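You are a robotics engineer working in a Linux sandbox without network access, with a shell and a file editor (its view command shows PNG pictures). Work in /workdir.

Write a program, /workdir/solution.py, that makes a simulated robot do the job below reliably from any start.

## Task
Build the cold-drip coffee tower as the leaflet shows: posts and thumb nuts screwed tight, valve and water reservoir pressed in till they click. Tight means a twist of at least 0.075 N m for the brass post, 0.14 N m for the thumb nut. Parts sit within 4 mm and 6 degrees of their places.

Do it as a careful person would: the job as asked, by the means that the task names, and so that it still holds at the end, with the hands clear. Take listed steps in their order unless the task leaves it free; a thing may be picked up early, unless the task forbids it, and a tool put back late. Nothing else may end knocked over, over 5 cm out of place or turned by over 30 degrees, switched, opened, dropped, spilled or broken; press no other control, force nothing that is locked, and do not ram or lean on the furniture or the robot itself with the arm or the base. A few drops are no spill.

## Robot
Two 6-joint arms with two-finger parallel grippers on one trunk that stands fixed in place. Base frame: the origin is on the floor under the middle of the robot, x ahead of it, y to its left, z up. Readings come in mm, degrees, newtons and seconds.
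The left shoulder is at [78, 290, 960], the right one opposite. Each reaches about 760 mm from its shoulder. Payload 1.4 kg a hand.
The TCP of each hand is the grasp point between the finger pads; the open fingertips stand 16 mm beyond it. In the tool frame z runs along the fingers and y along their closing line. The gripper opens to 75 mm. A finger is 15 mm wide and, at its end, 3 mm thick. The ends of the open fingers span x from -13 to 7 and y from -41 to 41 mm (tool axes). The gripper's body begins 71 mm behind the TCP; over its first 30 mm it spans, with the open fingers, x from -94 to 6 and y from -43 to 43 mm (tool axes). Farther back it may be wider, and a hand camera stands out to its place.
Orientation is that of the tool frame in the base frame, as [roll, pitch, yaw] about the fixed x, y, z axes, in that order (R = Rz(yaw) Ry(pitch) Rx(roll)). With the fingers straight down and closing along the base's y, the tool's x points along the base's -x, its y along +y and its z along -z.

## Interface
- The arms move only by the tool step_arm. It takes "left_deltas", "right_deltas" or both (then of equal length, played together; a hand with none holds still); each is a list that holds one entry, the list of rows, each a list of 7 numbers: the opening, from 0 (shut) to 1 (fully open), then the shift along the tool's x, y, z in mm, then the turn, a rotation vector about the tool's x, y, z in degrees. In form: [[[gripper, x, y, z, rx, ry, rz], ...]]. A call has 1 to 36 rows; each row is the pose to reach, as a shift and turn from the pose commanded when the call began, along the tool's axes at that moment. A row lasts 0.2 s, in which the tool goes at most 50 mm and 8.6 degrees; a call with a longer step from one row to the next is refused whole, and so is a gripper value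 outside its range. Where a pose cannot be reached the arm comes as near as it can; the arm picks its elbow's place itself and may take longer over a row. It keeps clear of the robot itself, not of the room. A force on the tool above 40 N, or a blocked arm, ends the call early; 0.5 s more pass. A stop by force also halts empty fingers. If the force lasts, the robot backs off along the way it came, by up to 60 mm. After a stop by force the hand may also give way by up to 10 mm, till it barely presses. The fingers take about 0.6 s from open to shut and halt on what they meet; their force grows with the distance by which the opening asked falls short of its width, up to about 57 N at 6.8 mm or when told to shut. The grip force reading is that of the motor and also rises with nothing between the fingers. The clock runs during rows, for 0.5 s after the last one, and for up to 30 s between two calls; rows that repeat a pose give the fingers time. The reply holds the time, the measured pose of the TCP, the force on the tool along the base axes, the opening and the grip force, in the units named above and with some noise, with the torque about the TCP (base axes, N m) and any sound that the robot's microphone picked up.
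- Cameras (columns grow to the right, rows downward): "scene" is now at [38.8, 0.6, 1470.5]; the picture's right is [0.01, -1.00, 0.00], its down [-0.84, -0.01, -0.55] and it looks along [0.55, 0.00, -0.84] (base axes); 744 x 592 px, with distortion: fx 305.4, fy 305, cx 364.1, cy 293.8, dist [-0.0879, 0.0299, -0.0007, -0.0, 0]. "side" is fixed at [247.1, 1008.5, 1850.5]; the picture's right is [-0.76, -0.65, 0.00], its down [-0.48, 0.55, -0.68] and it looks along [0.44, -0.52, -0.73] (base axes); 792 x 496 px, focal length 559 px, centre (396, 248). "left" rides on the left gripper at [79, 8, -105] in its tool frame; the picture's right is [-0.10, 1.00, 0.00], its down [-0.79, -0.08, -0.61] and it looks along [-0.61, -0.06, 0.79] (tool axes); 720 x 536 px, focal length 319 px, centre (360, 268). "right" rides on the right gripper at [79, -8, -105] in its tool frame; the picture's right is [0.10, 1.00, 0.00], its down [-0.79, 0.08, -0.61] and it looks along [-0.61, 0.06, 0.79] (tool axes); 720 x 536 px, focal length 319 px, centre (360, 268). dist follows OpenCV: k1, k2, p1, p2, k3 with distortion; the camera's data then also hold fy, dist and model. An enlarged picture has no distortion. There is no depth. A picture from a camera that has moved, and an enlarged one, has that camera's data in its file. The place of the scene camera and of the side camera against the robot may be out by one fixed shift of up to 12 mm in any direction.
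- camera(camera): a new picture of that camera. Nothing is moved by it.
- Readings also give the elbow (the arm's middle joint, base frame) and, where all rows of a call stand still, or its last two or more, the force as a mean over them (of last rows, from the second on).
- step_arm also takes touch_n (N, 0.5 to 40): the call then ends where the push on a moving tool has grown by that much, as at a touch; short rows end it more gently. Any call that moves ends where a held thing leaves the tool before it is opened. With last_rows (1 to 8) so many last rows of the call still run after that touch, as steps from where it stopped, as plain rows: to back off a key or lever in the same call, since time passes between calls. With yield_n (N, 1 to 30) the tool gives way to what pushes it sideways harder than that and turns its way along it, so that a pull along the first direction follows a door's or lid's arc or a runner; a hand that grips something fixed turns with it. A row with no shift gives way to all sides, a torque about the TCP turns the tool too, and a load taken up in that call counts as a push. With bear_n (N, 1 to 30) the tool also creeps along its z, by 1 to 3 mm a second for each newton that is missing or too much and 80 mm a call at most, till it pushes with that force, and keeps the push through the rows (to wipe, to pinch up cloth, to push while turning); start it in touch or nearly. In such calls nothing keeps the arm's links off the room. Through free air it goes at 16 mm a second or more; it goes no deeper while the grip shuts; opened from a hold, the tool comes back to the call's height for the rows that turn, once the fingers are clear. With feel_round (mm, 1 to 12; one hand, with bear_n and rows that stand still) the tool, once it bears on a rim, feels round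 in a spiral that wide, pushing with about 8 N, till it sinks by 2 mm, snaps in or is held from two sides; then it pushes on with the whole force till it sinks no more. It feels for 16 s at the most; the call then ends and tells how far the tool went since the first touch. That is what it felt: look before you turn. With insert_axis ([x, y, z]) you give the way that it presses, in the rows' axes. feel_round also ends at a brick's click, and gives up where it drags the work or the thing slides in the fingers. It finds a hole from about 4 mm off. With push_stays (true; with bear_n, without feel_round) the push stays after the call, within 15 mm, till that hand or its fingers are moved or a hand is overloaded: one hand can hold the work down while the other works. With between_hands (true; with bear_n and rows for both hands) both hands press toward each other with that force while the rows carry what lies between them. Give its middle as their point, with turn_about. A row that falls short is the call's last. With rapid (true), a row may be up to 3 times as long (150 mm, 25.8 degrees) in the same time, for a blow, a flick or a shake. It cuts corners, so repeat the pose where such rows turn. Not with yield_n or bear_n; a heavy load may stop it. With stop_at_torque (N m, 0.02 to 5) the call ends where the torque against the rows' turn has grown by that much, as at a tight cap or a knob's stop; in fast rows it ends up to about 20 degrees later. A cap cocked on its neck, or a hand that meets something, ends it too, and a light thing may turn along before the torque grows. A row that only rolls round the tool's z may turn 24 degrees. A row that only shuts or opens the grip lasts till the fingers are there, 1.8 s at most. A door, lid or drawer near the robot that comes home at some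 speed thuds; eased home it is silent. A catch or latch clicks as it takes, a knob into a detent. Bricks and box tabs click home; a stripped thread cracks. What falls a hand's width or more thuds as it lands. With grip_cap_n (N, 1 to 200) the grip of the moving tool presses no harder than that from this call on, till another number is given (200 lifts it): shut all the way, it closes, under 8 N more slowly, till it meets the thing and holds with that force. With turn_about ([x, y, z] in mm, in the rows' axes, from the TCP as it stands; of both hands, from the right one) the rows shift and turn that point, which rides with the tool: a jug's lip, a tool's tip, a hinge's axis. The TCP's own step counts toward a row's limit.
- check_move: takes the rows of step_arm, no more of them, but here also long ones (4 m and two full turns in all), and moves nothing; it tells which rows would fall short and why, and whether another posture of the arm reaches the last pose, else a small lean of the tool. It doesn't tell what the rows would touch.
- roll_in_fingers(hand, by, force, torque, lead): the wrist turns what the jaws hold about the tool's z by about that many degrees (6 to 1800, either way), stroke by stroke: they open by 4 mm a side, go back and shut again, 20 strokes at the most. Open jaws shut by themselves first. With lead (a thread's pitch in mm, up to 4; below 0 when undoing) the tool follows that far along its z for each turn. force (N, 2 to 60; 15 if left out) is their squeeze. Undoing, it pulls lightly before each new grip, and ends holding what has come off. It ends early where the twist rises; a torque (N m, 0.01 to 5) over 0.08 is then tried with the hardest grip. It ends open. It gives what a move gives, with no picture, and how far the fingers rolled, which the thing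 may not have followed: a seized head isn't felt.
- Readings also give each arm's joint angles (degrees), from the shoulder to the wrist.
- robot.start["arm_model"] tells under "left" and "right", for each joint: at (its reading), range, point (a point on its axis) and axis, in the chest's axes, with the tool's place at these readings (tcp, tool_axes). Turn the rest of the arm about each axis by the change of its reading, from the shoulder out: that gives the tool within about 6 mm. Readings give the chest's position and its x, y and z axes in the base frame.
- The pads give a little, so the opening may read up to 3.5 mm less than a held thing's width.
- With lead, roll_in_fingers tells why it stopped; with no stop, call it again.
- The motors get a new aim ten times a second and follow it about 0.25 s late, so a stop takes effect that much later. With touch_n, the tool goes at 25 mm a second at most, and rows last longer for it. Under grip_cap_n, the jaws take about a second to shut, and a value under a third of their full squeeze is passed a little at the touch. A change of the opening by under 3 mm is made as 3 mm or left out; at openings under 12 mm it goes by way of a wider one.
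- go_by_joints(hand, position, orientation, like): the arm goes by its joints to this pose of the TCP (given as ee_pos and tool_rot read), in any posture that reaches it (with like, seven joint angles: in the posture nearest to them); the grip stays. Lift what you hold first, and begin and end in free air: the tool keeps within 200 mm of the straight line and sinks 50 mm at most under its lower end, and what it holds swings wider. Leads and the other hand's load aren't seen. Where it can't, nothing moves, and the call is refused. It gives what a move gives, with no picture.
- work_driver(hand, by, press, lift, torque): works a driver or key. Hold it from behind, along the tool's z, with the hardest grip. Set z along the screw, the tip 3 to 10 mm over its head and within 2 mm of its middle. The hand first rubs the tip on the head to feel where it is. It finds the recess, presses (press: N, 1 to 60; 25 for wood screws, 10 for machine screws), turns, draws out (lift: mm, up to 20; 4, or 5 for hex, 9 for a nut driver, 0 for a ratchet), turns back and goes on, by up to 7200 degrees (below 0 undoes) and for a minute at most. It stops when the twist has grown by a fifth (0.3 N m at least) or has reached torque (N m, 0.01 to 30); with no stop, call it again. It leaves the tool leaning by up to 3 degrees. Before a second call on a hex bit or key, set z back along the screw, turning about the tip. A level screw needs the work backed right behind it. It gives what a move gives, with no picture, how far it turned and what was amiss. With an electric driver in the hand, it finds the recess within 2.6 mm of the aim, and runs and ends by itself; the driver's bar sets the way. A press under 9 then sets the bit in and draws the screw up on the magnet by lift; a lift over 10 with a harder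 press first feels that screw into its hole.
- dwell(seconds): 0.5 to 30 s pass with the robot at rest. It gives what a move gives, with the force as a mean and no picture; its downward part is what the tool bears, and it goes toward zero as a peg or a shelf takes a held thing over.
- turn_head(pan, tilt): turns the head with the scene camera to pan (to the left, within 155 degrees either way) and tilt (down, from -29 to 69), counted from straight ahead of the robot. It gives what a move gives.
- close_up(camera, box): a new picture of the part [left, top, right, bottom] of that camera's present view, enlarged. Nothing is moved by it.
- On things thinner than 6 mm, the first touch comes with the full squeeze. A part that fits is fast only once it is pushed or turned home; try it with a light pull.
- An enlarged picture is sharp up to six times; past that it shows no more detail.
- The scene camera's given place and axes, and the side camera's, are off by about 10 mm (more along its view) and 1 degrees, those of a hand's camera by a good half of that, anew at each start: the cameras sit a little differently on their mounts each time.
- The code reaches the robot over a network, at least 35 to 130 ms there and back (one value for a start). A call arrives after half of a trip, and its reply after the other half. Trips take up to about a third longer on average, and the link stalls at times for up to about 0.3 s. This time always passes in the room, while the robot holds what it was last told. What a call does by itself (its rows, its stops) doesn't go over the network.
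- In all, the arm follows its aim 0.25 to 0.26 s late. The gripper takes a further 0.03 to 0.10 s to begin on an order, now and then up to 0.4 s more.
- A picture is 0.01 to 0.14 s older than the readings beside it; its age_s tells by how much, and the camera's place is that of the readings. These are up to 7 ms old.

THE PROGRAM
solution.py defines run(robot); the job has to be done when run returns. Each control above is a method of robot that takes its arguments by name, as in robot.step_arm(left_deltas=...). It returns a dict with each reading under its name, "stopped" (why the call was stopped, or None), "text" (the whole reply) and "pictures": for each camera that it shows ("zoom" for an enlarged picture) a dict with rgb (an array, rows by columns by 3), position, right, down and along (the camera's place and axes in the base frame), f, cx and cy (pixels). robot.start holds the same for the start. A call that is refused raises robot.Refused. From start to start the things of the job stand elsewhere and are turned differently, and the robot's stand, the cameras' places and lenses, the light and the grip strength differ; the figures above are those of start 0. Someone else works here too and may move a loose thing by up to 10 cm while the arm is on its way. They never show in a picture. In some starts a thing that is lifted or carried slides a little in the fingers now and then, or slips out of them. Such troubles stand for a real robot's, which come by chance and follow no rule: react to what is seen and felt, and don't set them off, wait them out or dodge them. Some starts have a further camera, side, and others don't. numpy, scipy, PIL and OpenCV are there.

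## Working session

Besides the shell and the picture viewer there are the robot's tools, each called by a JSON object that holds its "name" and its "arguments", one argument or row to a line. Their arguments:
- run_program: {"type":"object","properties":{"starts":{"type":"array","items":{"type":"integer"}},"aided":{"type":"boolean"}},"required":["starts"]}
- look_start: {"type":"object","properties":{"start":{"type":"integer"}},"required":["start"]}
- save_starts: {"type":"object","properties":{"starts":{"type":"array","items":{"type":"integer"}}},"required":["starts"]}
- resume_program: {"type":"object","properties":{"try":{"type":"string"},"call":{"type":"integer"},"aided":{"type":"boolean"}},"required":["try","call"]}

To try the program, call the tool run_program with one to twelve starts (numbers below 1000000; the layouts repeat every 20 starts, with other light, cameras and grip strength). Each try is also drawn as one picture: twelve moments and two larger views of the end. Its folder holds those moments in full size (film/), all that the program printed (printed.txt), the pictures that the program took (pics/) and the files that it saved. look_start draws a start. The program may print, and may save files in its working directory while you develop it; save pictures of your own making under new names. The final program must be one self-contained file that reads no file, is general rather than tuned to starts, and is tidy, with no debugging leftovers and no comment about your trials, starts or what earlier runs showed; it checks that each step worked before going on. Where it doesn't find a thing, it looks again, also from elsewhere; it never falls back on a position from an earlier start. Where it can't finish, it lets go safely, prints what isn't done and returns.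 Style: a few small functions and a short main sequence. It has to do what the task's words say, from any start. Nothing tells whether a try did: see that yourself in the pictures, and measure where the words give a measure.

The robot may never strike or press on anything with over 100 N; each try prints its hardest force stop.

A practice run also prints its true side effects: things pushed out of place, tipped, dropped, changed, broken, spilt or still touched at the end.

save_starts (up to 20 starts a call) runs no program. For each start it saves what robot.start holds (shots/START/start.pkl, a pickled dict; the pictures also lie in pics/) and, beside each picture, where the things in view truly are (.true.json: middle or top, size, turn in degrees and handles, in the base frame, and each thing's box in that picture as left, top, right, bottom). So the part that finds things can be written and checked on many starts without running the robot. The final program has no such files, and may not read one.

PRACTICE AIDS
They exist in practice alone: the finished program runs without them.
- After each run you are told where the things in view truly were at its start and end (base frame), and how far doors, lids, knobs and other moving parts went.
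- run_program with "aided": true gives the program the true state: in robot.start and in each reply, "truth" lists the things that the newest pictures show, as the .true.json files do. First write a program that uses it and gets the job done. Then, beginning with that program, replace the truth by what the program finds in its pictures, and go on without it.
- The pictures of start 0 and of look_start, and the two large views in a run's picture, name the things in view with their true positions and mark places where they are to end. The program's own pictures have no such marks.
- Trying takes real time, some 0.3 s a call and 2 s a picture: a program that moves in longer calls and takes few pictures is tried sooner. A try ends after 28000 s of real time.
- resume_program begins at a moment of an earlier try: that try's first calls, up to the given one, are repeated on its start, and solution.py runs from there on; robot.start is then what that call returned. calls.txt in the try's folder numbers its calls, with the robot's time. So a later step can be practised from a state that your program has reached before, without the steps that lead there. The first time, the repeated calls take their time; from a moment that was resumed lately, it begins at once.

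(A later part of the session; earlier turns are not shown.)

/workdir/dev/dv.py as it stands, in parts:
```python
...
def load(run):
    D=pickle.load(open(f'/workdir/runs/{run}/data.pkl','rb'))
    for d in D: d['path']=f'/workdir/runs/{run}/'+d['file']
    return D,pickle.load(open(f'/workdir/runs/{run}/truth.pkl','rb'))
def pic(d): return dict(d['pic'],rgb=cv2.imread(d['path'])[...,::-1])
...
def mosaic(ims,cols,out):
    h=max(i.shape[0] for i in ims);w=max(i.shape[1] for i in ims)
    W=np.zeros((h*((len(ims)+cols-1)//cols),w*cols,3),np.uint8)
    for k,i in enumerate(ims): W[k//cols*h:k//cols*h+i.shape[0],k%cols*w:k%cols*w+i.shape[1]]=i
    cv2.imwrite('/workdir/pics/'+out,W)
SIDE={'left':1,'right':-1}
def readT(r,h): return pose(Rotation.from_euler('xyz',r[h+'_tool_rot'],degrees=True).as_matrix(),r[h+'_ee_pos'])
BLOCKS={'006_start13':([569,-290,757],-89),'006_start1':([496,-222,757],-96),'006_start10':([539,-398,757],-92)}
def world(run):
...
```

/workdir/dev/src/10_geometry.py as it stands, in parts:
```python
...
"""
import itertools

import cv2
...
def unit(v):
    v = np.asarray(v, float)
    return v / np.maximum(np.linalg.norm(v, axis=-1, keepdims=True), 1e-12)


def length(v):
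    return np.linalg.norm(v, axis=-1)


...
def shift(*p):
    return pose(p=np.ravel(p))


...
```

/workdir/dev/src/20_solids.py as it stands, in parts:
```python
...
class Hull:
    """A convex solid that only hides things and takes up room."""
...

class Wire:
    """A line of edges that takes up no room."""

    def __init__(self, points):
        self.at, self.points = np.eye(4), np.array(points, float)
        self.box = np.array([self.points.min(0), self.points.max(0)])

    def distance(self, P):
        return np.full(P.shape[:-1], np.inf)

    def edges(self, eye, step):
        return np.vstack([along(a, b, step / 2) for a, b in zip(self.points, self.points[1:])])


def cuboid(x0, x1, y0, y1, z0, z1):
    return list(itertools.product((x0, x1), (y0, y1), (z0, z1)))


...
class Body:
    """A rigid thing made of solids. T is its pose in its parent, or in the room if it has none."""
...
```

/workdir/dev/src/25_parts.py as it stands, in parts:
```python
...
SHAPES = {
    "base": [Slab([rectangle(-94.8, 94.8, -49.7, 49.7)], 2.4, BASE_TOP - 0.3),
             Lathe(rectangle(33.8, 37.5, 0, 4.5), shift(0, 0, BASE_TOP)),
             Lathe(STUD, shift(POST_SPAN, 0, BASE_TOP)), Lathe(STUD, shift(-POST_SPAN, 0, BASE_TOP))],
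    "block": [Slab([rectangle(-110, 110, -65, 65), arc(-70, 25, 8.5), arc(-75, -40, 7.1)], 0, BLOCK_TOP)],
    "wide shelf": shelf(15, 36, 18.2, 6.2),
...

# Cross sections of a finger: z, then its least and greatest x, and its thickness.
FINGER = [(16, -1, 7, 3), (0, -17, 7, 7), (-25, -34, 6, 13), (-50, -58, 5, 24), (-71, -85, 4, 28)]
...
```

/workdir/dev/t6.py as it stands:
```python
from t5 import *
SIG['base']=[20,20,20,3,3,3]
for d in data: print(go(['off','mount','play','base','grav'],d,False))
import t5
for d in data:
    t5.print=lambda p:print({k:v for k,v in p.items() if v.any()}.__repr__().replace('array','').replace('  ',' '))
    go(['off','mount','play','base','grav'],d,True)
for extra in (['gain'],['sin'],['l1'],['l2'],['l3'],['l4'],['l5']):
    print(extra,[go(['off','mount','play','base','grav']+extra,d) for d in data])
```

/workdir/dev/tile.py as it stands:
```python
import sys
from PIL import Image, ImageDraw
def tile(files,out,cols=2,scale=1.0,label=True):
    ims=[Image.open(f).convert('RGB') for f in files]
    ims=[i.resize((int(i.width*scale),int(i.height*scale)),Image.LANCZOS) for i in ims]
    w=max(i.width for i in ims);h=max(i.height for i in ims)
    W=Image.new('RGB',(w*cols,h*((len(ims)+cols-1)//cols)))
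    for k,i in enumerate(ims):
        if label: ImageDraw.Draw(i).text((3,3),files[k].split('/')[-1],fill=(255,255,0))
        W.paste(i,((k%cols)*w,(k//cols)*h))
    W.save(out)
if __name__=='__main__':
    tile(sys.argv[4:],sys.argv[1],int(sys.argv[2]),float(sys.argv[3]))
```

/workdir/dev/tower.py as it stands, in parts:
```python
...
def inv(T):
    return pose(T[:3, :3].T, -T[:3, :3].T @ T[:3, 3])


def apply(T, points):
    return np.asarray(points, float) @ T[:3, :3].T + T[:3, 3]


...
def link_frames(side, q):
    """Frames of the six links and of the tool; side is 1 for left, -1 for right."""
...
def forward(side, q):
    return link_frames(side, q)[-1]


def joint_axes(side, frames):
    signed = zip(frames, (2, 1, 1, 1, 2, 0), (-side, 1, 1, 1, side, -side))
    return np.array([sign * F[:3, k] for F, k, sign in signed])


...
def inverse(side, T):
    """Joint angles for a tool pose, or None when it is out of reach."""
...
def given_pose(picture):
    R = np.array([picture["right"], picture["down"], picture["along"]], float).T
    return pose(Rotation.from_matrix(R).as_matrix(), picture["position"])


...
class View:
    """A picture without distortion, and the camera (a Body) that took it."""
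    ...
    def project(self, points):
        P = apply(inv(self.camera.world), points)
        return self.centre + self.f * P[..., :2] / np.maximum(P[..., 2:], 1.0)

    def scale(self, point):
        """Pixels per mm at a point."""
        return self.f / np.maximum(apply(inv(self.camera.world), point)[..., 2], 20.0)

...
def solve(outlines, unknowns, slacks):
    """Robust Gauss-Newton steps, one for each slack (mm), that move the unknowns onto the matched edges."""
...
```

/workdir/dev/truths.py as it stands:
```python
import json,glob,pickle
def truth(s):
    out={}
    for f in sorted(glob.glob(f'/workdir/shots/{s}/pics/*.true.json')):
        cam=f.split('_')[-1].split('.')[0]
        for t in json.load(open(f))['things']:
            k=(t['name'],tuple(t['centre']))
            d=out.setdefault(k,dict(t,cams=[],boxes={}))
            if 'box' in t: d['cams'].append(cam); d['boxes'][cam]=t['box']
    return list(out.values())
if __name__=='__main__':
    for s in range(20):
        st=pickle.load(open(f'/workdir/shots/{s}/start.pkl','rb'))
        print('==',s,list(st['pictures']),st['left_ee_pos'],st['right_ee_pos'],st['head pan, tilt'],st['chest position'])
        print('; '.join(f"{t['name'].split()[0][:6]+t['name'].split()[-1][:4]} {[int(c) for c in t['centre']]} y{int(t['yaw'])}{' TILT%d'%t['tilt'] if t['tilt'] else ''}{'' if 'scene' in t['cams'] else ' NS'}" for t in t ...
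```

View /workdir/start0/pics/000_scene.png

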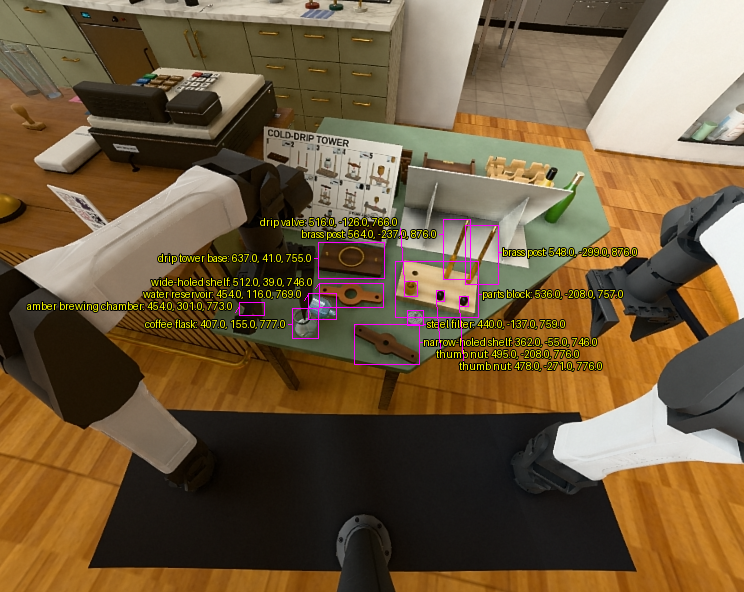

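View /workdir/start0/pics/000_side.png

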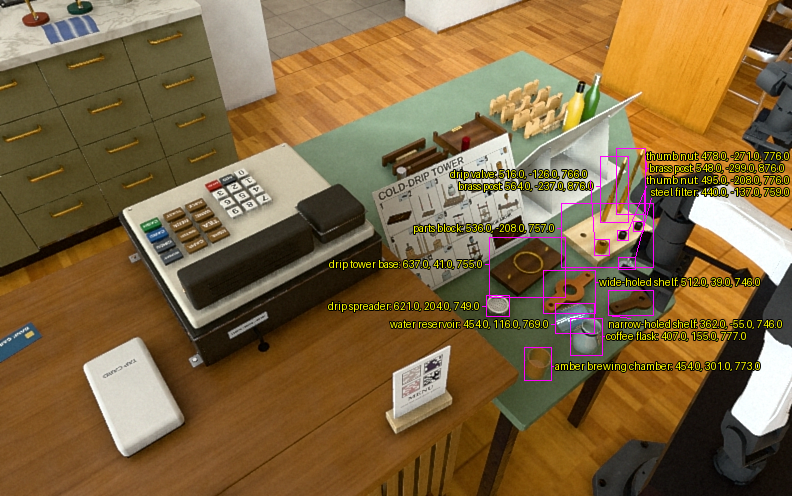

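```bash
cd /workdir/dev && export OMP_NUM_THREADS=1 OPENBLAS_NUM_THREADS=1 && cat > t11.py <<'EOF'
from dv import *
from scipy.optimize import least_squares
MASS=[0,1.3,.9,.45,.4,.7]
def grav(s,q):
    F=link_frames(s,q);A=joint_axes(s,F);P=np.array(F)[:,:3,3]
    com=[P[0],(P[1]+P[2])/2,(P[2]+P[3])/2,P[4],apply(F[4],[35,0,0]),apply(F[5],[90,0,-5])]
    return np.array([sum(A[i]@np.cross(com[k]-P[i],[0,0,-9.81e-3*MASS[k]]) for k in range(i,6)) for i in range(6)])
AL=[]
for run in BLOCKS:
  D,_=load(run)
  for h,s in SIDE.items():
    O=[d for d in D if d['cam']==h and d['tag']=='cal']
    Q=np.array([inverse(s,readT(d['read'],h)) for d in O]);C=np.array([inverse(s,d['cmd'][h]) for d in O]);G=np.array([grav(s,q) for q in Q])
    M=inv(readT(O[0]['read'],h))@given_pose(O[0]['pic'])
    Q2=np.array([inverse(s,given_pose(d['pic'])@inv(M)) for d in O])
    dr=np.sign(np.diff(C,axis=0));big=np.abs(np.diff(C,axis=0))>3;lag=(C-Q)[1:];G=G[1:]
    print(run,h,'creep',((Q2-Q)[1:]*dr).mean(0),(Q2-Q).std(0))
    AL.append((dr,big,lag,G,np.diff(C,axis=0)))
    for j in range(6):
        A=np.c_[dr[:,j],dr[:,j]*abs(G[:,j]),G[:,j]][big[:,j]];y=lag[big[:,j],j]
        x=np.linalg.solve(A.T@A+.01*np.eye(3),A.T@y);print('   ',j,x,(A@x-y).std().round(2),'g',G[:,j].min().round(1),G[:,j].max().round(1))
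dr,big,lag,G,dC=[np.vstack(x) for x in zip(*AL)]
for j in range(6):
    A=np.c_[dr[:,j],dr[:,j]*abs(G[:,j]),G[:,j],np.ones(len(G)),dC[:,j]/100][big[:,j]];y=lag[big[:,j],j]
    x=np.linalg.solve(A.T@A+.01*np.eye(5),A.T@y);print(j,x.round(3).tolist(),(A@x-y).std().round(2))
EOF
python t11.py; cat t8.py | head -40
```

```text
006_start13 left creep [ 0.01  0.03  0.07  0.03 -0.    0.02] [0.03 0.06 0.11 0.1  0.06 0.05]
    0 [0.2 0.  0. ] 0.08 g 0.0 0.0
    1 [ 0.24  0.06 -0.  ] 0.2 g 6.3 11.2
    2 [-1.05  0.3  -0.05] 0.32 g 5.2 6.2
    3 [0.06 0.46 0.23] 0.43 g 0.2 1.5
    4 [0.42 0.51 0.14] 0.13 g -0.5 0.2
    5 [0.41 0.17 0.09] 0.13 g -0.0 0.0
006_start13 right creep [ 0.   -0.02  0.    0.01  0.01 -0.01] [0.02 0.06 0.12 0.09 0.04 0.04]
    0 [0.27 0.   0.  ] 0.1 g 0.0 0.0
    1 [ 0.66  0.01 -0.  ] 0.15 g 4.6 12.1
    2 [-0.67  0.23  0.01] 0.28 g 5.1 6.0
    3 [ 0.3   0.16 -0.17] 0.23 g 0.3 1.5
    4 [ 0.39 -0.23 -0.87] 0.17 g -0.3 0.3
    5 [ 0.42 -0.35  0.09] 0.14 g -0.0 0.0
006_start1 left creep [-0.01 -0.01  0.02  0.01 -0.01  0.01] [0.04 0.05 0.07 0.06 0.03 0.05]
    0 [0.24 0.   0.  ] 0.21 g 0.0 0.0
    1 [0.09 0.07 0.01] 0.23 g 1.8 11.5
    2 [ 2.99 -0.45 -0.03] 0.29 g 4.9 6.0
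    3 [ 0.25  0.52 -0.03] 0.19 g -0.1 1.3
    4 [ 0.38  0.26 -0.11] 0.18 g -0.6 0.4
    5 [ 0.3   0.28 -1.52] 0.2 g -0.0 0.0
006_start1 right creep [-0.01 -0.02 -0.01 -0.02 -0.02 -0.01] [0.04 0.06 0.1  0.09 0.06 0.06]
    0 [0.29 0.   0.  ] 0.15 g 0.0 0.0
    1 [0.13 0.08 0.01] 0.21 g 4.4 10.9
    2 [-1.04  0.32 -0.09] 0.42 g 4.4 5.8
    3 [0.02 0.81 0.42] 0.3 g -0.2 1.2
    4 [0.46 0.51 0.11] 0.18 g -0.6 0.0
    5 [ 0.42  0.44 -0.15] 0.16 g -0.0 0.0
006_start10 left creep [ 0.01 -0.03 -0.08 -0.04  0.02  0.01] [0.04 0.09 0.19 0.15 0.07 0.05]
    0 [0.29 0.   0.  ] 0.09 g 0.0 0.0
    1 [0.63 0.01 0.  ] 0.22 g 7.1 11.6
    2 [-0.19  0.13 -0.06] 0.26 g 5.3 6.2
    3 [-0.19  0.85  0.41] 0.25 g 0.4 1.4
    4 [ 0.35  0.23 -0.38] 0.14 g -0.5 0.2
    5 [0.45 0.55 0.57] 0.16 g -0.0 0.0
006_start10 right creep [-0.01  0.    0.02  0.02  0.   -0.01] [0.03 0.06 0.08 0.07 0.03 0.04]
    0 [0.2 0.  0. ] 0.1 g 0.0 0.0
    1 [ 0.33  0.06 -0.02] 0.13 g 2.8 10.5
    2 [-0.85  0.29 -0.02] 0.24 g 5.1 6.0
    3 [0.39 0.3  0.12] 0.19 g 0.1 1.2
    4 [ 0.33  0.24 -0.12] 0.14 g -0.3 0.4
    5 [ 0.31  0.32 -0.63] 0.13 g -0.0 0.0
0 [0.28, 0.0, 0.0, 0.014, -0.194] 0.15
1 [0.195, 0.056, -0.003, 0.026, 0.387] 0.21
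2 [-0.134, 0.113, 0.098, -0.763, 0.44] 0.36
3 [0.207, 0.247, 0.122, 0.009, 0.405] 0.32
4 [0.37, 0.467, 0.087, 0.022, 0.105] 0.17
5 [0.359, 1.023, -0.705, 0.035, 0.039] 0.18
from t7 import *
W0=np.array([(-41,0,-40),(-28,0,-20),(-16.5,0,0),(-8,0,14),(5,.5,15.5),(5.5,3,15),(7.5,7,-10),(10,16,-35),(11.5,21,-52)],float);W=W0.copy()
def fingers(g): return Body('f',[Wire((W+[0,g/2,0])*[1,s,1]) for s in (1,-1)],np.eye(4))
sets=[]
for (run,h) in MT:
    D,_=load(run);c=Body('c',T=mount(run,h))
    ds=[d for d in D if d['tag']=='open' and d['cam']==h][2:]+[d for d in D if d['tag']=='cal' and d['cam']==h][:6]
    sets.append((c,Unknown(c,[1,2,1,.1,.1,.5],(-44,0,-105)),[(View(pic(d),c),d['read'][h+'_finger_gap']) for d in ds]))
N=36;sig=np.tile([3,1.5,1.5],len(W)).reshape(-1,3);sig[:4,1]=.2;sig=sig.ravel()
for it in range(10):
    H=np.diag(np.r_[np.ones(N),1/sig**2]);b=np.r_[np.concatenate([u.value for _,u,_ in sets]),(W-W0).ravel()/sig**2];ts=[]
    for k,(c,u,V) in enumerate(sets):
        for v,g in V:
            o=Outline(v,fingers(g),[]);o.match_each(3);p,e,t=o.errors(max(2-it*.3,.4));G=o.gradient(p);ts.append(t.mean())
            sg=np.c_[1+0*e,np.sign(p[:,1]),1+0*e];Q=p*sg-[0,g/2,0];A,B=W[:-1],W[1:]
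            tt=np.clip(((Q[:,None]-A)*(B-A)).sum(2)/((B-A)**2).sum(1),0,1);kk=length(Q[:,None]-(A+tt[...,None]*(B-A))).argmin(1);tt=tt[np.arange(len(kk)),kk]
            J=np.hstack([u.jacobian(o,p,G)]+[((kk==j)*(1-tt)+(kk==j-1)*tt)[:,None]*G*sg for j in range(len(W))])
            I=np.r_[6*k:6*k+6,N:len(b)];Wt=J.T*t/(.25*o.scale**2+1)*.2;H[np.ix_(I,I)]+=Wt@J;b[I]+=Wt@e
    x=np.linalg.solve(H,-b);W+=x[N:].reshape(-1,3)
    for k,(c,u,V) in enumerate(sets): u.step(x[6*k:6*k+6])
print(np.mean(ts));print(W.round(1).tolist());print(np.array([u.value*u.spread for _,u,_ in sets]))
ims=[overlay(v,[fingers(g)],[],1) for k,i in ((0,1),(0,5),(3,3),(3,4),(4,5),(5,8)) for v,g in [sets[k][2][i]]]
mosaic(ims,3,'a.png')
for h in SIDE:
    Ms=[inv(readT(d['read'],h))@given_pose(d['pic']) for run in BLOCKS for d in load(run)[0] if d['cam']==h]
    print(h,np.mean(Ms,0).round(4).tolist(),np.std(Ms,0)[:3,3])
```

```bash
cd /workdir/dev && python - <<'EOF'
from dv import *
D,_=load('006_start13')
print([(i,d['cam'],d['box']) for i,d in enumerate(D) if d['tag']=='other'])
import pickle
s=pickle.load(open('/workdir/shots/0/start.pkl','rb'))
print(s.keys()); print({k:v for k,v in s['pictures']['left'].items() if k!='rgb'}); print({k:v for k,v in s['pictures']['scene'].items() if k!='rgb'})
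print({k:v for k,v in D[40]['read'].items() if k!='truth'})
EOF
```

```text
[(97, 'left', None), (98, 'left', [200, 100, 520, 338]), (99, 'scene', None), (100, 'scene', [np.float64(269.37251312892386), np.float64(136.74279940411634), np.float64(641.3725131289239), np.float64(432.74279940411634)]), (101, 'left', None), (102, 'left', [200, 100, 520, 338]), (103, 'scene', None), (104, 'scene', [np.float64(269.37251312892386), np.float64(136.74279940411634), np.float64(641.3725131289239), np.float64(432.74279940411634)]), (105, 'left', None), (106, 'left', [200, 100, 520, 338]), (107, 'scene', None), (108, 'scene', [np.float64(269.37251312892386), np.float64(136.74279940411634), np.float64(641.3725131289239), np.float64(432.74279940411634)])]
dict_keys(['stopped', 'text', 'time_s', 'left_ee_pos', 'left_tool_rot', 'left_wrist_force', 'left_ft_torque', 'left_finger_gap', 'left_finger_force', 'left_joint angles', 'left_elbow', 'right_ee_pos', 'right_tool_rot', 'right_wrist_force', 'right_ft_torque', 'right_finger_gap', 'right_finger_force', 'right_joint angles', 'right_elbow', 'chest position', 'chest axes', 'head pan, tilt', 'pictures', 'arm_model'])
{'position': array([ 220.5,  153.6, 1116.4]), 'right': array([ 0.1 ,  1.  , -0.01]), 'down': array([ 0.79, -0.07,  0.61]), 'along': array([ 0.61, -0.07, -0.79]), 'f': 318.9, 'cx': 360.0, 'cy': 268.0, 'age_s': 0.035}
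{'position': array([  38.8,    0.6, 1470.5]), 'right': array([ 0.01, -1.  ,  0.  ]), 'down': array([-0.84, -0.01, -0.55]), 'along': array([ 0.55,  0.  , -0.84]), 'f': 305.4, 'cx': 364.1, 'cy': 293.8, 'fy': 305.0, 'dist': array([-0.09,  0.03, -0.  , -0.  ,  0.  ]), 'model': 'radial', 'age_s': 0.03}
{'stopped': None, 'time_s': 57.3, 'left_ee_pos': [440.5, 26.2, 998.3], 'left_tool_rot': [-164.9, 30.4, 138.9], 'left_wrist_force': [-1.8, 0.5, -0.8], 'left_mean force': [-2.3, 1.29, -0.64], 'left_ft_torque': [0.01, 0.0, 0.0], 'left_finger_gap': 75.1, 'left_finger_force': 0.1, 'left_joint angles': [29.4, 29.2, 0.0, 66.6, 57.1, 69.2, -10.8], 'left_elbow': [190.1, 226.9, 1190.0], 'right_ee_pos': [206.7, -551.3, 1281.5], 'right_tool_rot': [-179.1, 68.7, 121.1], 'right_wrist_force': [0.7, -1.3, -1.8], 'right_mean force': [0.45, 0.56, -0.96], 'right_ft_torque': [0.0, 0.05, -0.03], 'right_finger_gap': 75.1, 'right_finger_force': 0.2, 'right_joint angles': [-59.4, -19.7, 0.0, 70.5, 60.5, 90.5, -0.2], 'right_elbow': [25.0, -241.1, 1208.9], "left joints allow a turn about the tool's z of": [110.0, -130.0], 'chest position': [0.2, -0.0, 959.8], 'chest axes': [[1.0, 0.0, 0.0], [0.0, 1.0, 0.0], [0.0, 0.0, 1.0]], 'head pan, tilt': [-0.2, 54.9]}
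```

```bash
cd /workdir && python dev/tile.py pics/a.png 3 0.85 runs/006_start13/d097.jpg runs/006_start13/d101.jpg runs/006_start13/d105.jpg runs/006_start13/d100.jpg runs/006_start13/d104.jpg runs/006_start13/d108.jpg
```

```text
(no output)
```

View /workdir/pics/a.png

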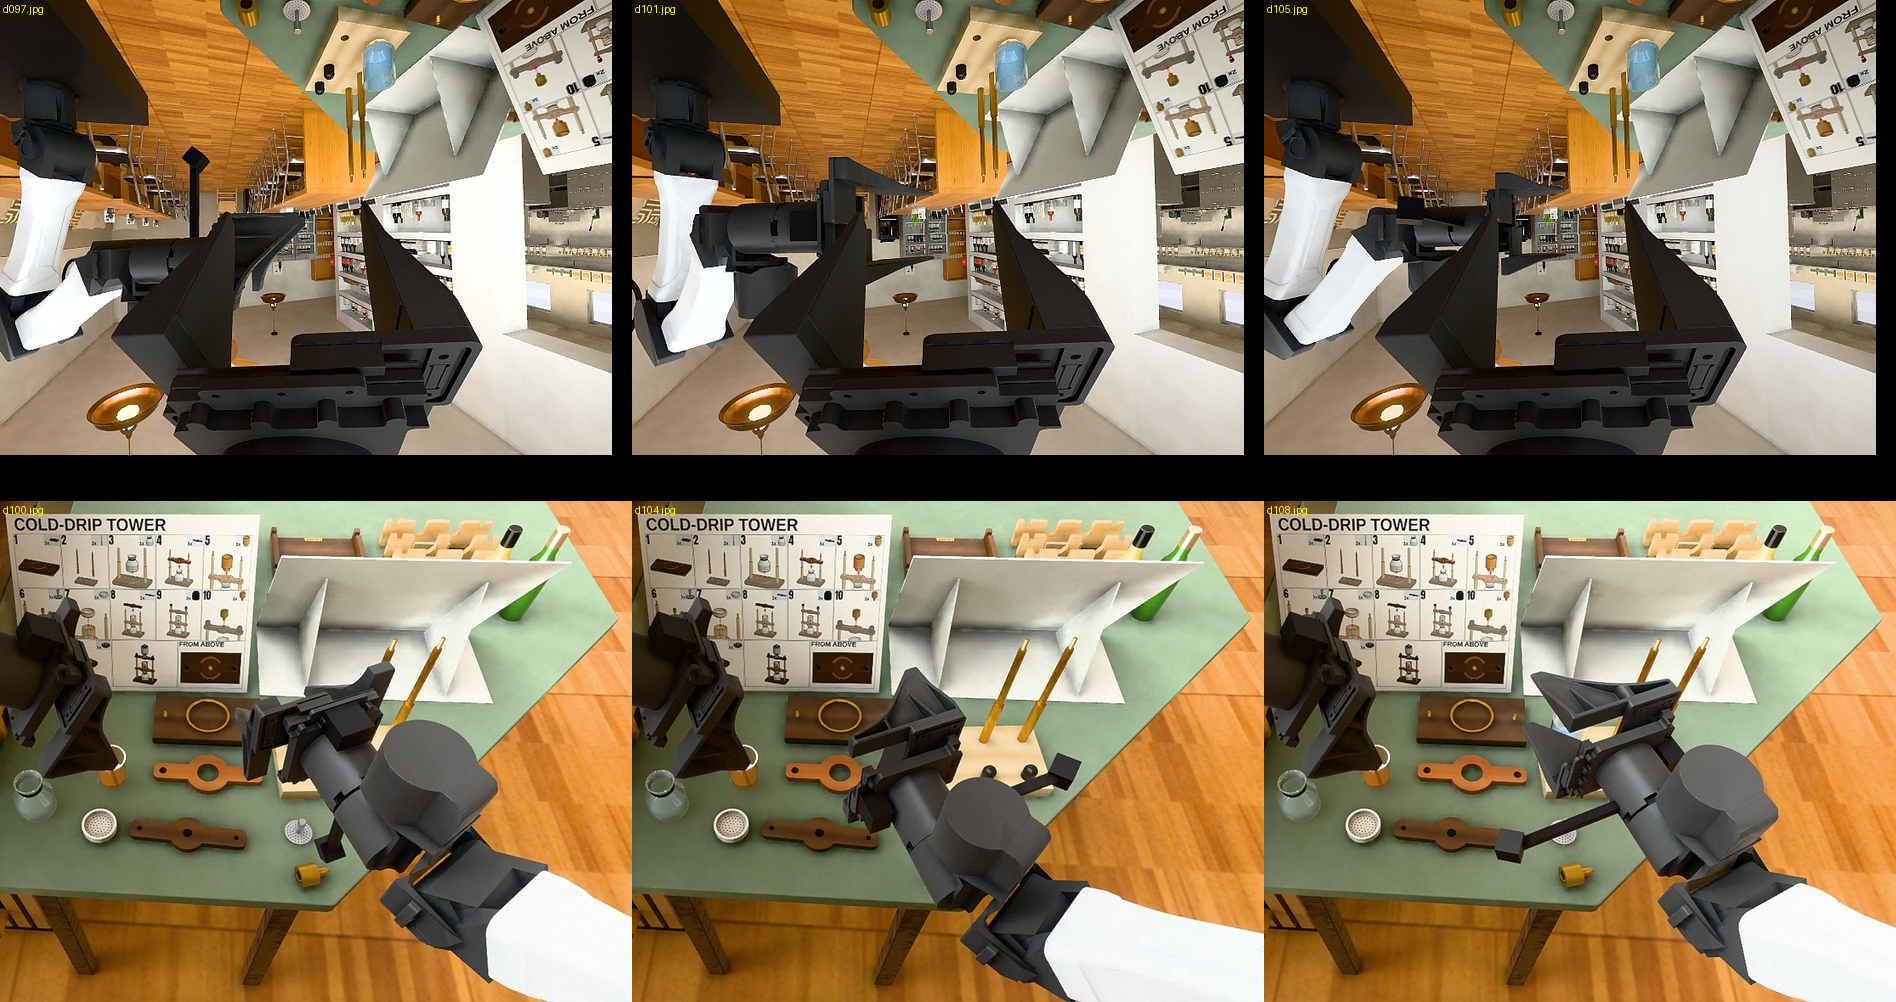

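```bash
cd /workdir/dev && export OMP_NUM_THREADS=1 OPENBLAS_NUM_THREADS=1 && python - <<'EOF'
import re
s=open('src/20_solids.py').read()
s=s.replace('''class Wire:
''','''class Balls:
    """A cluster of spheres, given as rows of centre and radius."""

    def __init__(self, rows):
        self.at, self.rows = np.eye(4), np.array(rows, float)
        centres, radii = self.rows[:, :3], self.rows[:, 3:]
        self.box = np.array([(centres - radii).min(0), (centres + radii).max(0)])

    def distance(self, P):
        return (length(P[..., None, :] - self.rows[:, :3]) - self.rows[:, 3]).min(-1)


class Wire:
''')
s=s.replace('''def cuboid(''','''@functools.cache
def skin(solid):
    """Rows of point and radius that cover a solid's surface, for measuring its distance from others."""
    if isinstance(solid, Balls):
        return solid.rows
    step = np.clip(np.ptp(solid.box, axis=0).prod() ** (1 / 3) / 4.5, 6, 20)
    axes = [np.linspace(low, high, int((high - low) / step) + 2) for low, high in solid.box.T]
    P = np.stack(np.meshgrid(*axes), -1).reshape(-1, 3)
    P = P[np.abs(solid.distance(P) - 0.25 * step) < 0.5 * step]
    for _ in range(4):
        normal = unit(np.stack([solid.distance(P + d) - solid.distance(P - d) for d in np.eye(3) / 2], -1))
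        P = P - normal * solid.distance(P)[:, None]
    return np.c_[apply(solid.at, P), np.zeros(len(P))]


def cuboid(''')
open('src/20_solids.py','w').write(s)
s=open('src/10_geometry.py').read()
s=s.replace('import itertools\n','import functools\nimport itertools\n')
open('src/10_geometry.py','w').write(s)
s=open('src/25_parts.py').read()
s=s[:s.index('# Cross sections')]+'''

# ---------------------------------------------------------------- the robot's shape

def finger(side):
    """One finger, with its inner face at y = 0. A section is its z, least and greatest x, and thickness."""
    sections = [(15.5, -7.5, 6.8, 3), (-20, -34, 7, 10), (-42, -49, 7, 20), (-78, -85, 6, 26)]
    return [Hull([p for z, x0, x1, thick in pair for p in cuboid(x0, x1, 0, side * thick, z, z)])
            for pair in zip(sections, sections[1:])]


FINGER_OUTLINE = np.array([(-45.3, 0.7, -40.1), (-33.5, 1.1, -19.4), (-16.7, 0, -0.1), (-4, 0, 14), (5.9, 0.2, 14.7),
                           (6.7, 2.7, 14.6), (6.8, 7.5, -12.7), (7.1, 16.5, -34.8), (7.4, 23, -51.2)])
FINGERS = [finger(1), finger(-1)]
PALM = [Hull(cuboid(-94, 6, -43, 43, -101, -71)),
        Balls([(x, 0, -118, 14) for x in (0, 20, 40, 60)] + [(88, y, -117, 20) for y in (-8, 8)])]
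LINKS = [[Balls([(0, 0, -45, 50), (20, 0, 0, 52)])],
         [Balls([(0, 0, z, 44) for z in range(44, 264, 44)])],
         [Balls([(0, 0, 0, 52)] + [(x, 0, 60, 40) for x in range(45, 245, 40)])],
         [Balls([(0, 0, 0, 47), (40, 0, 60, 40), (74, 0, 50, 36), (74, 0, 72, 42)])],
         [Balls([(x, 0, 0, 37) for x in (-15, 15, 45)])]]
STAND = [Hull(cuboid(-90, 165, -400, 400, 840, 895)), Hull(cuboid(-100, -20, -40, 40, 890, 1500)),
         Hull(cuboid(-100, 70, -70, 70, 1400, 1520))]


'''
open('src/25_parts.py','w').write(s)
EOF
./build.sh; cat > t12.py <<'EOF'
from dv import *
D,B,cam,V=world('006_start13')
ims=[]
for i in (97,101,105,100,104,108):
    d=D[i];c=Body('c',T=given_pose(d['pic']));v=View(pic(d),c if d['cam']!='scene' else cam);im=v.rgb[...,::-1].copy();im=np.uint8(255*(im/255)**.6)
    q=inverse(-1,readT(d['read'],'right'));F=link_frames(-1,q)
    for T,S in list(zip(F,LINKS))+[(F[6],PALM),(F[6]@shift(0,37.5,0),FINGERS[0]),(F[6]@shift(0,-37.5,0),FINGERS[1])]:
        for s in S:
            k=skin(s);P=apply(T,k[:,:3])
            for p,r in zip(v.project(P),k[:,3]*v.scale(P)): cv2.circle(im,tuple(int(x) for x in p),int(max(r,1)),(0,255,255),1)
    ims.append(cv2.resize(im,None,fx=.85,fy=.85))
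print([len(skin(s)) for s in PALM+FINGERS[0]],{k:sum(len(skin(s)) for s in v) for k,v in SHAPES.items()})
print(skin(FINGERS[0][0])[:,:3].round(0).tolist())
mosaic(ims,3,'a.png')
EOF
python t12.py; cat t5.py; python t6.py 2>&1 | sed -n 7,18p
```

```text
[204, 6, 105, 163, 154] {'base': 440, 'block': 249, 'wide shelf': 244, 'narrow shelf': 244, 'post': 240, 'flask': 148, 'chamber': 196, 'filter': 80, 'spreader': 192, 'nut': 81, 'valve': 101, 'reservoir': 99, 'cover': 128}
[[-34.0, 0.0, -20.0], [-31.0, 0.0, -16.0], [-28.0, 0.0, -20.0], [-28.0, 0.0, -14.0], [-26.0, 0.0, -10.0], [-22.0, 0.0, -20.0], [-22.0, 0.0, -14.0], [-22.0, 0.0, -8.0], [-21.0, 0.0, -3.0], [-16.0, 0.0, -20.0], [-16.0, 0.0, -14.0], [-16.0, 0.0, -8.0], [-16.0, 0.0, -2.0], [-16.0, 0.0, 4.0], [-14.0, 0.0, 7.0], [-11.0, 0.0, -20.0], [-11.0, 0.0, -14.0], [-11.0, 0.0, -8.0], [-11.0, 0.0, -2.0], [-11.0, 0.0, 4.0], [-11.0, 0.0, 10.0], [-9.0, 0.0, 14.0], [-5.0, 0.0, -20.0], [-5.0, 0.0, -14.0], [-5.0, 0.0, -8.0], [-5.0, 0.0, -2.0], [-5.0, 0.0, 4.0], [-5.0, 0.0, 10.0], [-5.0, 0.0, 16.0], [1.0, 0.0, -20.0], [1.0, 0.0, -14.0], [1.0, 0.0, -8.0], [1.0, 0.0, -2.0], [1.0, 0.0, 4.0], [1.0, 0.0, 10.0], [1.0, 0.0, 16.0], [7.0, 0.0, -20.0], [7.0, 0.0, -14.0], [7.0, 0.0, -8.0], [7.0, 0.0, -2.0], [7.0, 0.0, 4.0], [7.0, 0.0, 10.0], [7.0, 0.0, 15.0], [-34.0, 5.0, -20.0], [-31.0, 5.0, -16.0], [-28.0, 5.0, -20.0], [-29.0, 5.0, -13.0], [-26.0, 5.0, -10.0], [-22.0, 5.0, -20.0], [-21.0, 5.0, -3.0], [-16.0, 5.0, -20.0], [-16.0, 6.0, -2.0], [-16.0, 5.0, 4.0], [-14.0, 5.0, 7.0], [-11.0, 5.0, -20.0], [-11.0, 6.0, -2.0], [-11.0, 5.0, 4.0], [-11.0, 4.0, 9.0], [-9.0, 3.0, 14.0], [-5.0, 5.0, -20.0], [-5.0, 6.0, -2.0], [-5.0, 5.0, 4.0], [-5.0, 4.0, 9.0], [-5.0, 3.0, 15.0], [1.0, 5.0, -20.0], [1.0, 6.0, -2.0], [1.0, 5.0, 4.0], [1.0, 4.0, 9.0],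 [1.0, 3.0, 15.0], [7.0, 5.0, -20.0], [7.0, 5.0, -14.0], [7.0, 5.0, -8.0], [7.0, 5.0, -2.0], [7.0, 5.0, 4.0], [7.0, 4.0, 9.0], [7.0, 3.0, 15.0], [-34.0, 10.0, -20.0], [-31.0, 9.0, -16.0], [-28.0, 10.0, -20.0], [-28.0, 9.0, -14.0], [-27.0, 8.0, -10.0], [-22.0, 10.0, -20.0], [-22.0, 9.0, -14.0], [-22.0, 8.0, -9.0], [-22.0, 7.0, -3.0], [-16.0, 10.0, -20.0], [-16.0, 9.0, -14.0], [-16.0, 8.0, -9.0], [-16.0, 7.0, -3.0], [-11.0, 10.0, -20.0], [-11.0, 9.0, -14.0], [-11.0, 8.0, -9.0], [-11.0, 7.0, -3.0], [-5.0, 10.0, -20.0], [-5.0, 9.0, -14.0], [-5.0, 8.0, -9.0], [-5.0, 7.0, -3.0], [1.0, 10.0, -20.0], [1.0, 9.0, -14.0], [1.0, 8.0, -9.0], [1.0, 7.0, -3.0], [7.0, 10.0, -20.0], [7.0, 9.0, -14.0], [7.0, 8.0, -9.0], [7.0, 7.0, -3.0]]
from dv import *
from scipy.optimize import least_squares
exec(open('t4.py').read().split('for run in')[0])
data=[]
for run in BLOCKS:
  D,_=load(run);out,Bs,camT=pickle.load(open(f'cal_{run}.pkl','rb'))
  for h,s in SIDE.items():
    O=[o for o in out if o['h']==h];Q=np.array([inverse(s,o['T0']) for o in O]);G=np.array([grav(s,q) for q in Q]);M=O[0]['mount']
    lag=np.array([inverse(s,D[o['i']]['cmd'][h]) for o in O])-Q
    data.append((s,O,Q,G,M,lag))
SIG=dict(off=[3]*6,mount=[5,5,5,.6,.6,.6],grav=[.3]*6,play=[.2]*6,base=[5,5,5,2,2,2],wrot=[3,3,3],gain=[.03]*6,l1=[3,3,3,2,2,2],l2=[3,3,3,2,2,2],l3=[3,3,3,2,2,2],l4=[3,3,3,2,2,2],l5=[3,3,3,2,2,2],sin=[1]*12)
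def go(names,d,show=False):
    s,O,Q,G,M,lag=d
    ix=np.cumsum([0]+[len(SIG[n]) for n in names])
    def unpack(x): return {n:(x[ix[names.index(n)]:ix[names.index(n)+1]]*SIG[n] if n in names else np.zeros(len(SIG[n]))) for n in SIG}
    P6=lambda v:pose(turn(v[3:]),v[:3])
    def res(x,raw=False):
        p=unpack(x);r=[];Mi=inv(M@P6(p['mount']))
        for o,q,g,l in zip(O,Q,G,lag):
            F=link_frames(s,q+p['off']+p['grav']*(g-G.mean(0))+p['play']*np.sign(l)+p['gain']*(q-Q.mean(0))+p['sin'][:6]*np.sin(np.radians(2*q))+p['sin'][6:]*np.cos(np.radians(2*q)));T=F[-1]
            for k in range(5,0,-1):
                if f'l{k}' in names: T=F[k-1]@P6(p[f'l{k}'])@inv(F[k-1])@T
            T=shift(arm_root(s))@P6(p['base'])@shift(-arm_root(s))@T;T=about(T[:3,3],turn(p['wrot']))@T
            E=inv(T)@o['C']@Mi
            r.append(np.r_[E[:3,3],np.degrees(cv2.Rodrigues(E[:3,:3])[0].ravel())*4])
        if raw: return np.array(r)/[1,1,1,4,4,4]
        return np.r_[np.ravel(r)/.5,x]
    x=least_squares(res,np.zeros(ix[-1]),method='lm',xtol=1e-3,ftol=1e-3).x;e=res(x,True)
    if show: print(unpack(x))
    return '%.2f/%.2f'%(e[:,:3].std(),e[:,3:].std())
if __name__=='__main__':
  for extra in ([],['grav'],['base'],['wrot'],['gain'],['sin'],['l1'],['l2'],['l3'],['l4'],['l5']):
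    print(extra,[go(['off','mount','play']+extra,d) for d in data])
{'off': ([-0.33, 0.65, 0.02, 5.51, -2.62, -2.8 ]), 'mount': ([ 7.03, -2.21, -17.02,  0.28, -0.49, -0.53]), 'grav': ([ 0. , 0.06, 0.02, 0.34, 0.5 , -0.01]), 'play': ([-0.14, -0.07, -0.01, 0.04, -0.07, -0.07]), 'base': ([21.84, 3.78, -4.72, -0.1 , -0.79, 0.32])}
{'off': ([-0.03, -0.08, 0.38, -0.4 , 0.01, -1.68]), 'mount': ([-6.93, 1.53, -2.18, 0.06, 0.17, 0.32]), 'grav': ([0. , 0.05, 0.04, 0.2 , 0.58, 0.01]), 'play': ([-0.13, -0.03, 0. , -0.01, -0.02, -0.03]), 'base': ([-1.26, 2.19, 1.18, -0.17, -0.3 , 0. ])}
{'off': ([ 0.19, -0.22, -0.15, 1.41, 1.4 , 3.9 ]), 'mount': ([ 1.38, 1.75, -1.24, 0.59, 0.35, -0. ]), 'grav': ([ 0. , 0.05, 0.03, 0.21, 0.43, -0.01]), 'play': ([-0.14, -0.03, 0.01, -0.03, -0.04, -0.03]), 'base': ([ 4.26, 2.06, -1. , -0.18, 0.22, -0.18])}
{'off': ([-0.06, 0.25, -0.27, 3.32, -0.67, -2.11]), 'mount': ([ 2.98, -6.68, 3.21, -0.25, 0.16, -0.1 ]), 'grav': ([ 0. , 0.05, -0.06, 0.29, 0.15, 0.04]), 'play': ([-0.14, -0.03, -0.01, -0.03, -0.04, -0.05]), 'base': ([11.69, 1.91, -1.55, -0.41, -0.33, -0.09])}
{'off': ([-0.31, 1. , 0.07, 4.25, -3.75, 2.18]), 'mount': ([-4.42, -2.13, 9.48, -0.07, -0.08, 0. ]), 'grav': ([ 0. , 0.04, 0.02, 0.17, 0.48, -0.01]), 'play': ([-0.16, -0.05, 0.02, 0. , -0.07, -0.08]), 'base': ([18.75, 8.55, -1.58, 0.32, -0.93, 0.3 ])}
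{'off': ([-0.06, 0.68, 0.03, 0.98, 0.05, 2. ]), 'mount': ([ 1.86, -1.32, -0.68, -0.08, 0.04, 0.06]), 'grav': ([ 0. , 0.04, 0.12, 0.09, 0.28, -0.01]), 'play': ([-0.15, -0.04, 0.01, -0.01, -0.07, -0.06]), 'base': ([ 3.89, -0.61, 1.34, -0.07, -0.44, -0.01])}
['gain'] ['0.48/0.08', '0.30/0.07', '0.35/0.08', '0.38/0.07', '0.22/0.06', '0.30/0.06']
['sin'] ['0.44/0.07', '0.29/0.06', '0.35/0.07', '0.38/0.07', '0.22/0.05', '0.29/0.06']
['l1'] ['0.47/0.08', '0.31/0.08', '0.36/0.08', '0.40/0.08', '0.23/0.07', '0.32/0.06']
['l2'] ['0.45/0.08', '0.31/0.07', '0.36/0.08', '0.39/0.08', '0.23/0.07', '0.29/0.06']
['l3'] ['0.47/0.08', '0.32/0.07', '0.36/0.08', '0.36/0.08', '0.22/0.07', '0.32/0.06']
['l4'] ['0.47/0.08', '0.31/0.07', '0.36/0.08', '0.40/0.08', '0.24/0.07', '0.32/0.06']
```

View /workdir/pics/a.png

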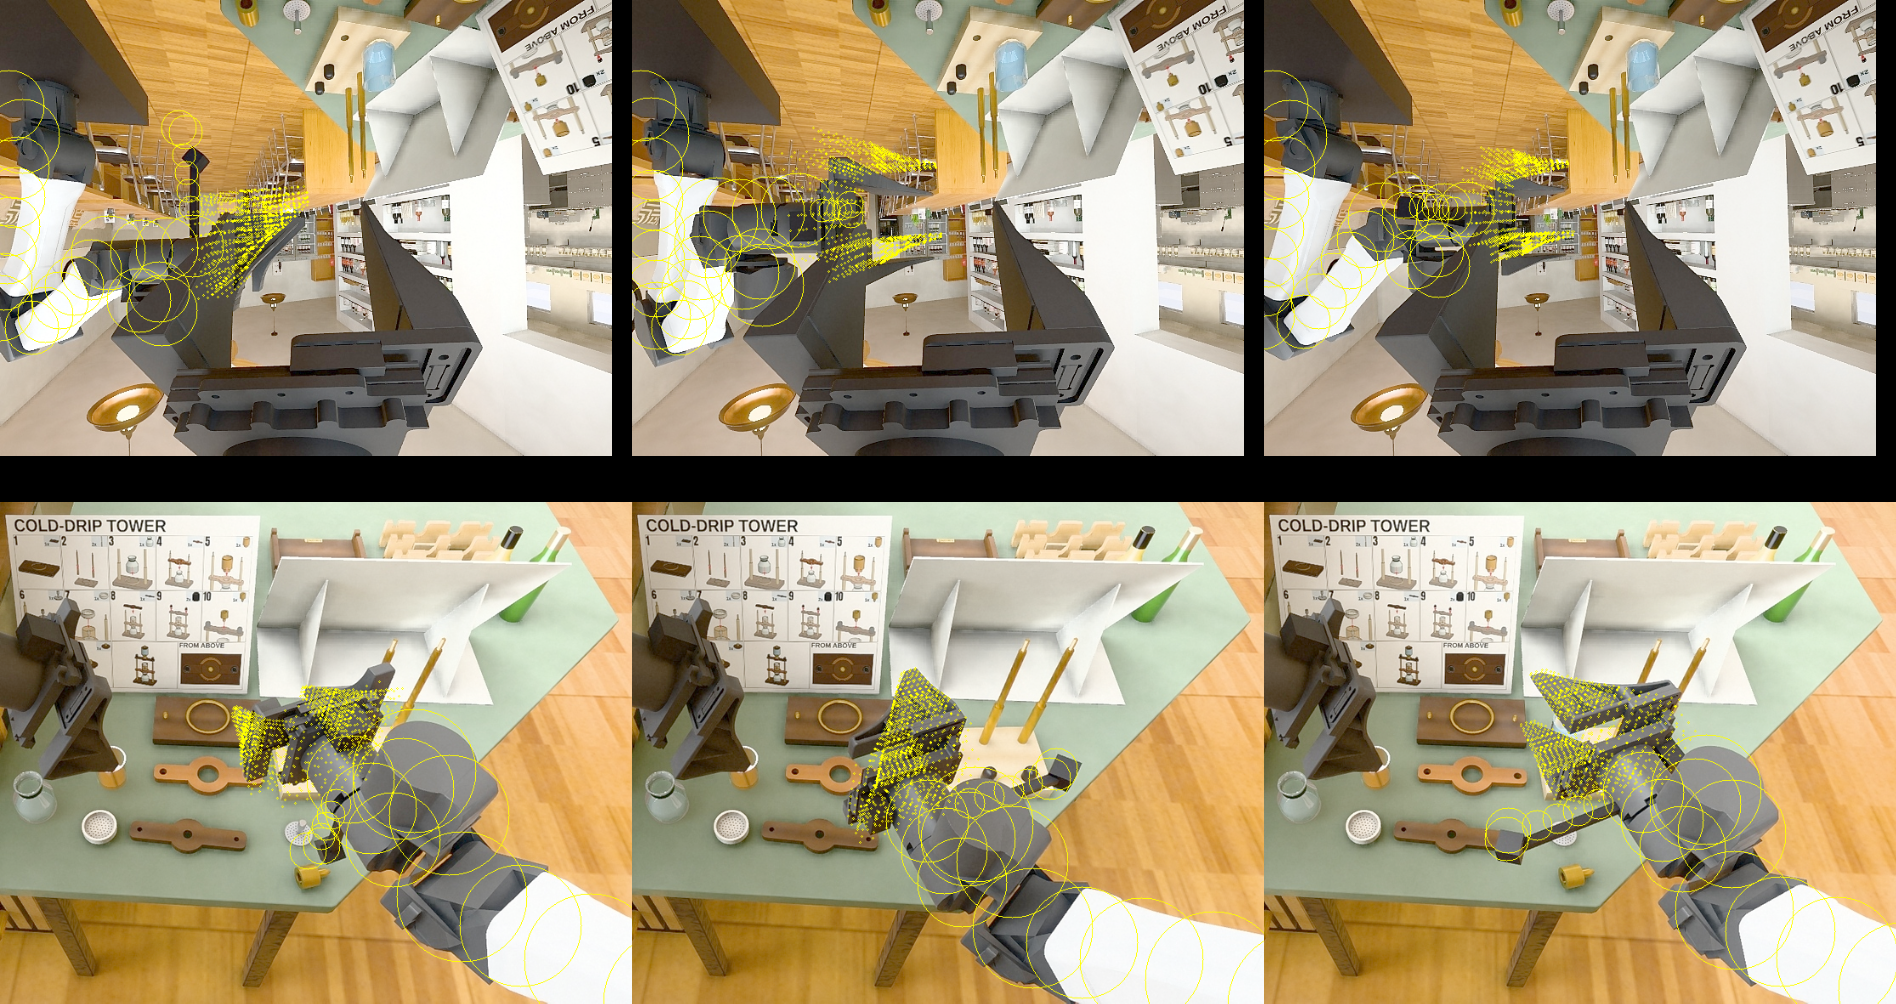

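```bash
cd /workdir/dev && export OMP_NUM_THREADS=1 OPENBLAS_NUM_THREADS=1 && cat > t13.py <<'EOF'
from dv import *
D,B,cam,V=world('006_start13')
ims=[]
for i in (104,108):
    d=D[i];v=View(pic(d),cam);im=v.rgb[...,::-1].copy();im=np.uint8(255*(im/255)**.5)
    q=inverse(-1,readT(d['read'],'right'))+[0,.3,.55,-.1,0,-1.7];T=forward(-1,q)
    k=4;im=cv2.resize(im,None,fx=k,fy=k,interpolation=cv2.INTER_CUBIC)
    y=37.5*np.sign(T[2,1])
    for x in range(-100,21,20):
        for z in range(-80,21,20):
            p=(v.project(apply(T,[x,y,z]))+.5)*k;cv2.circle(im,tuple(int(a) for a in p),3,(0,255,255),-1);cv2.putText(im,f'{x},{z}',tuple(int(a) for a in p),0,.4,(0,0,255),1)
    c=(v.project(apply(T,[-40,0,-40]))+.5)*k
    ims.append(cv2.getRectSubPix(im,(850,850),tuple(c)))
mosaic(ims,2,'a.png')
EOF
python t13.py
```

```text
(no output)
```

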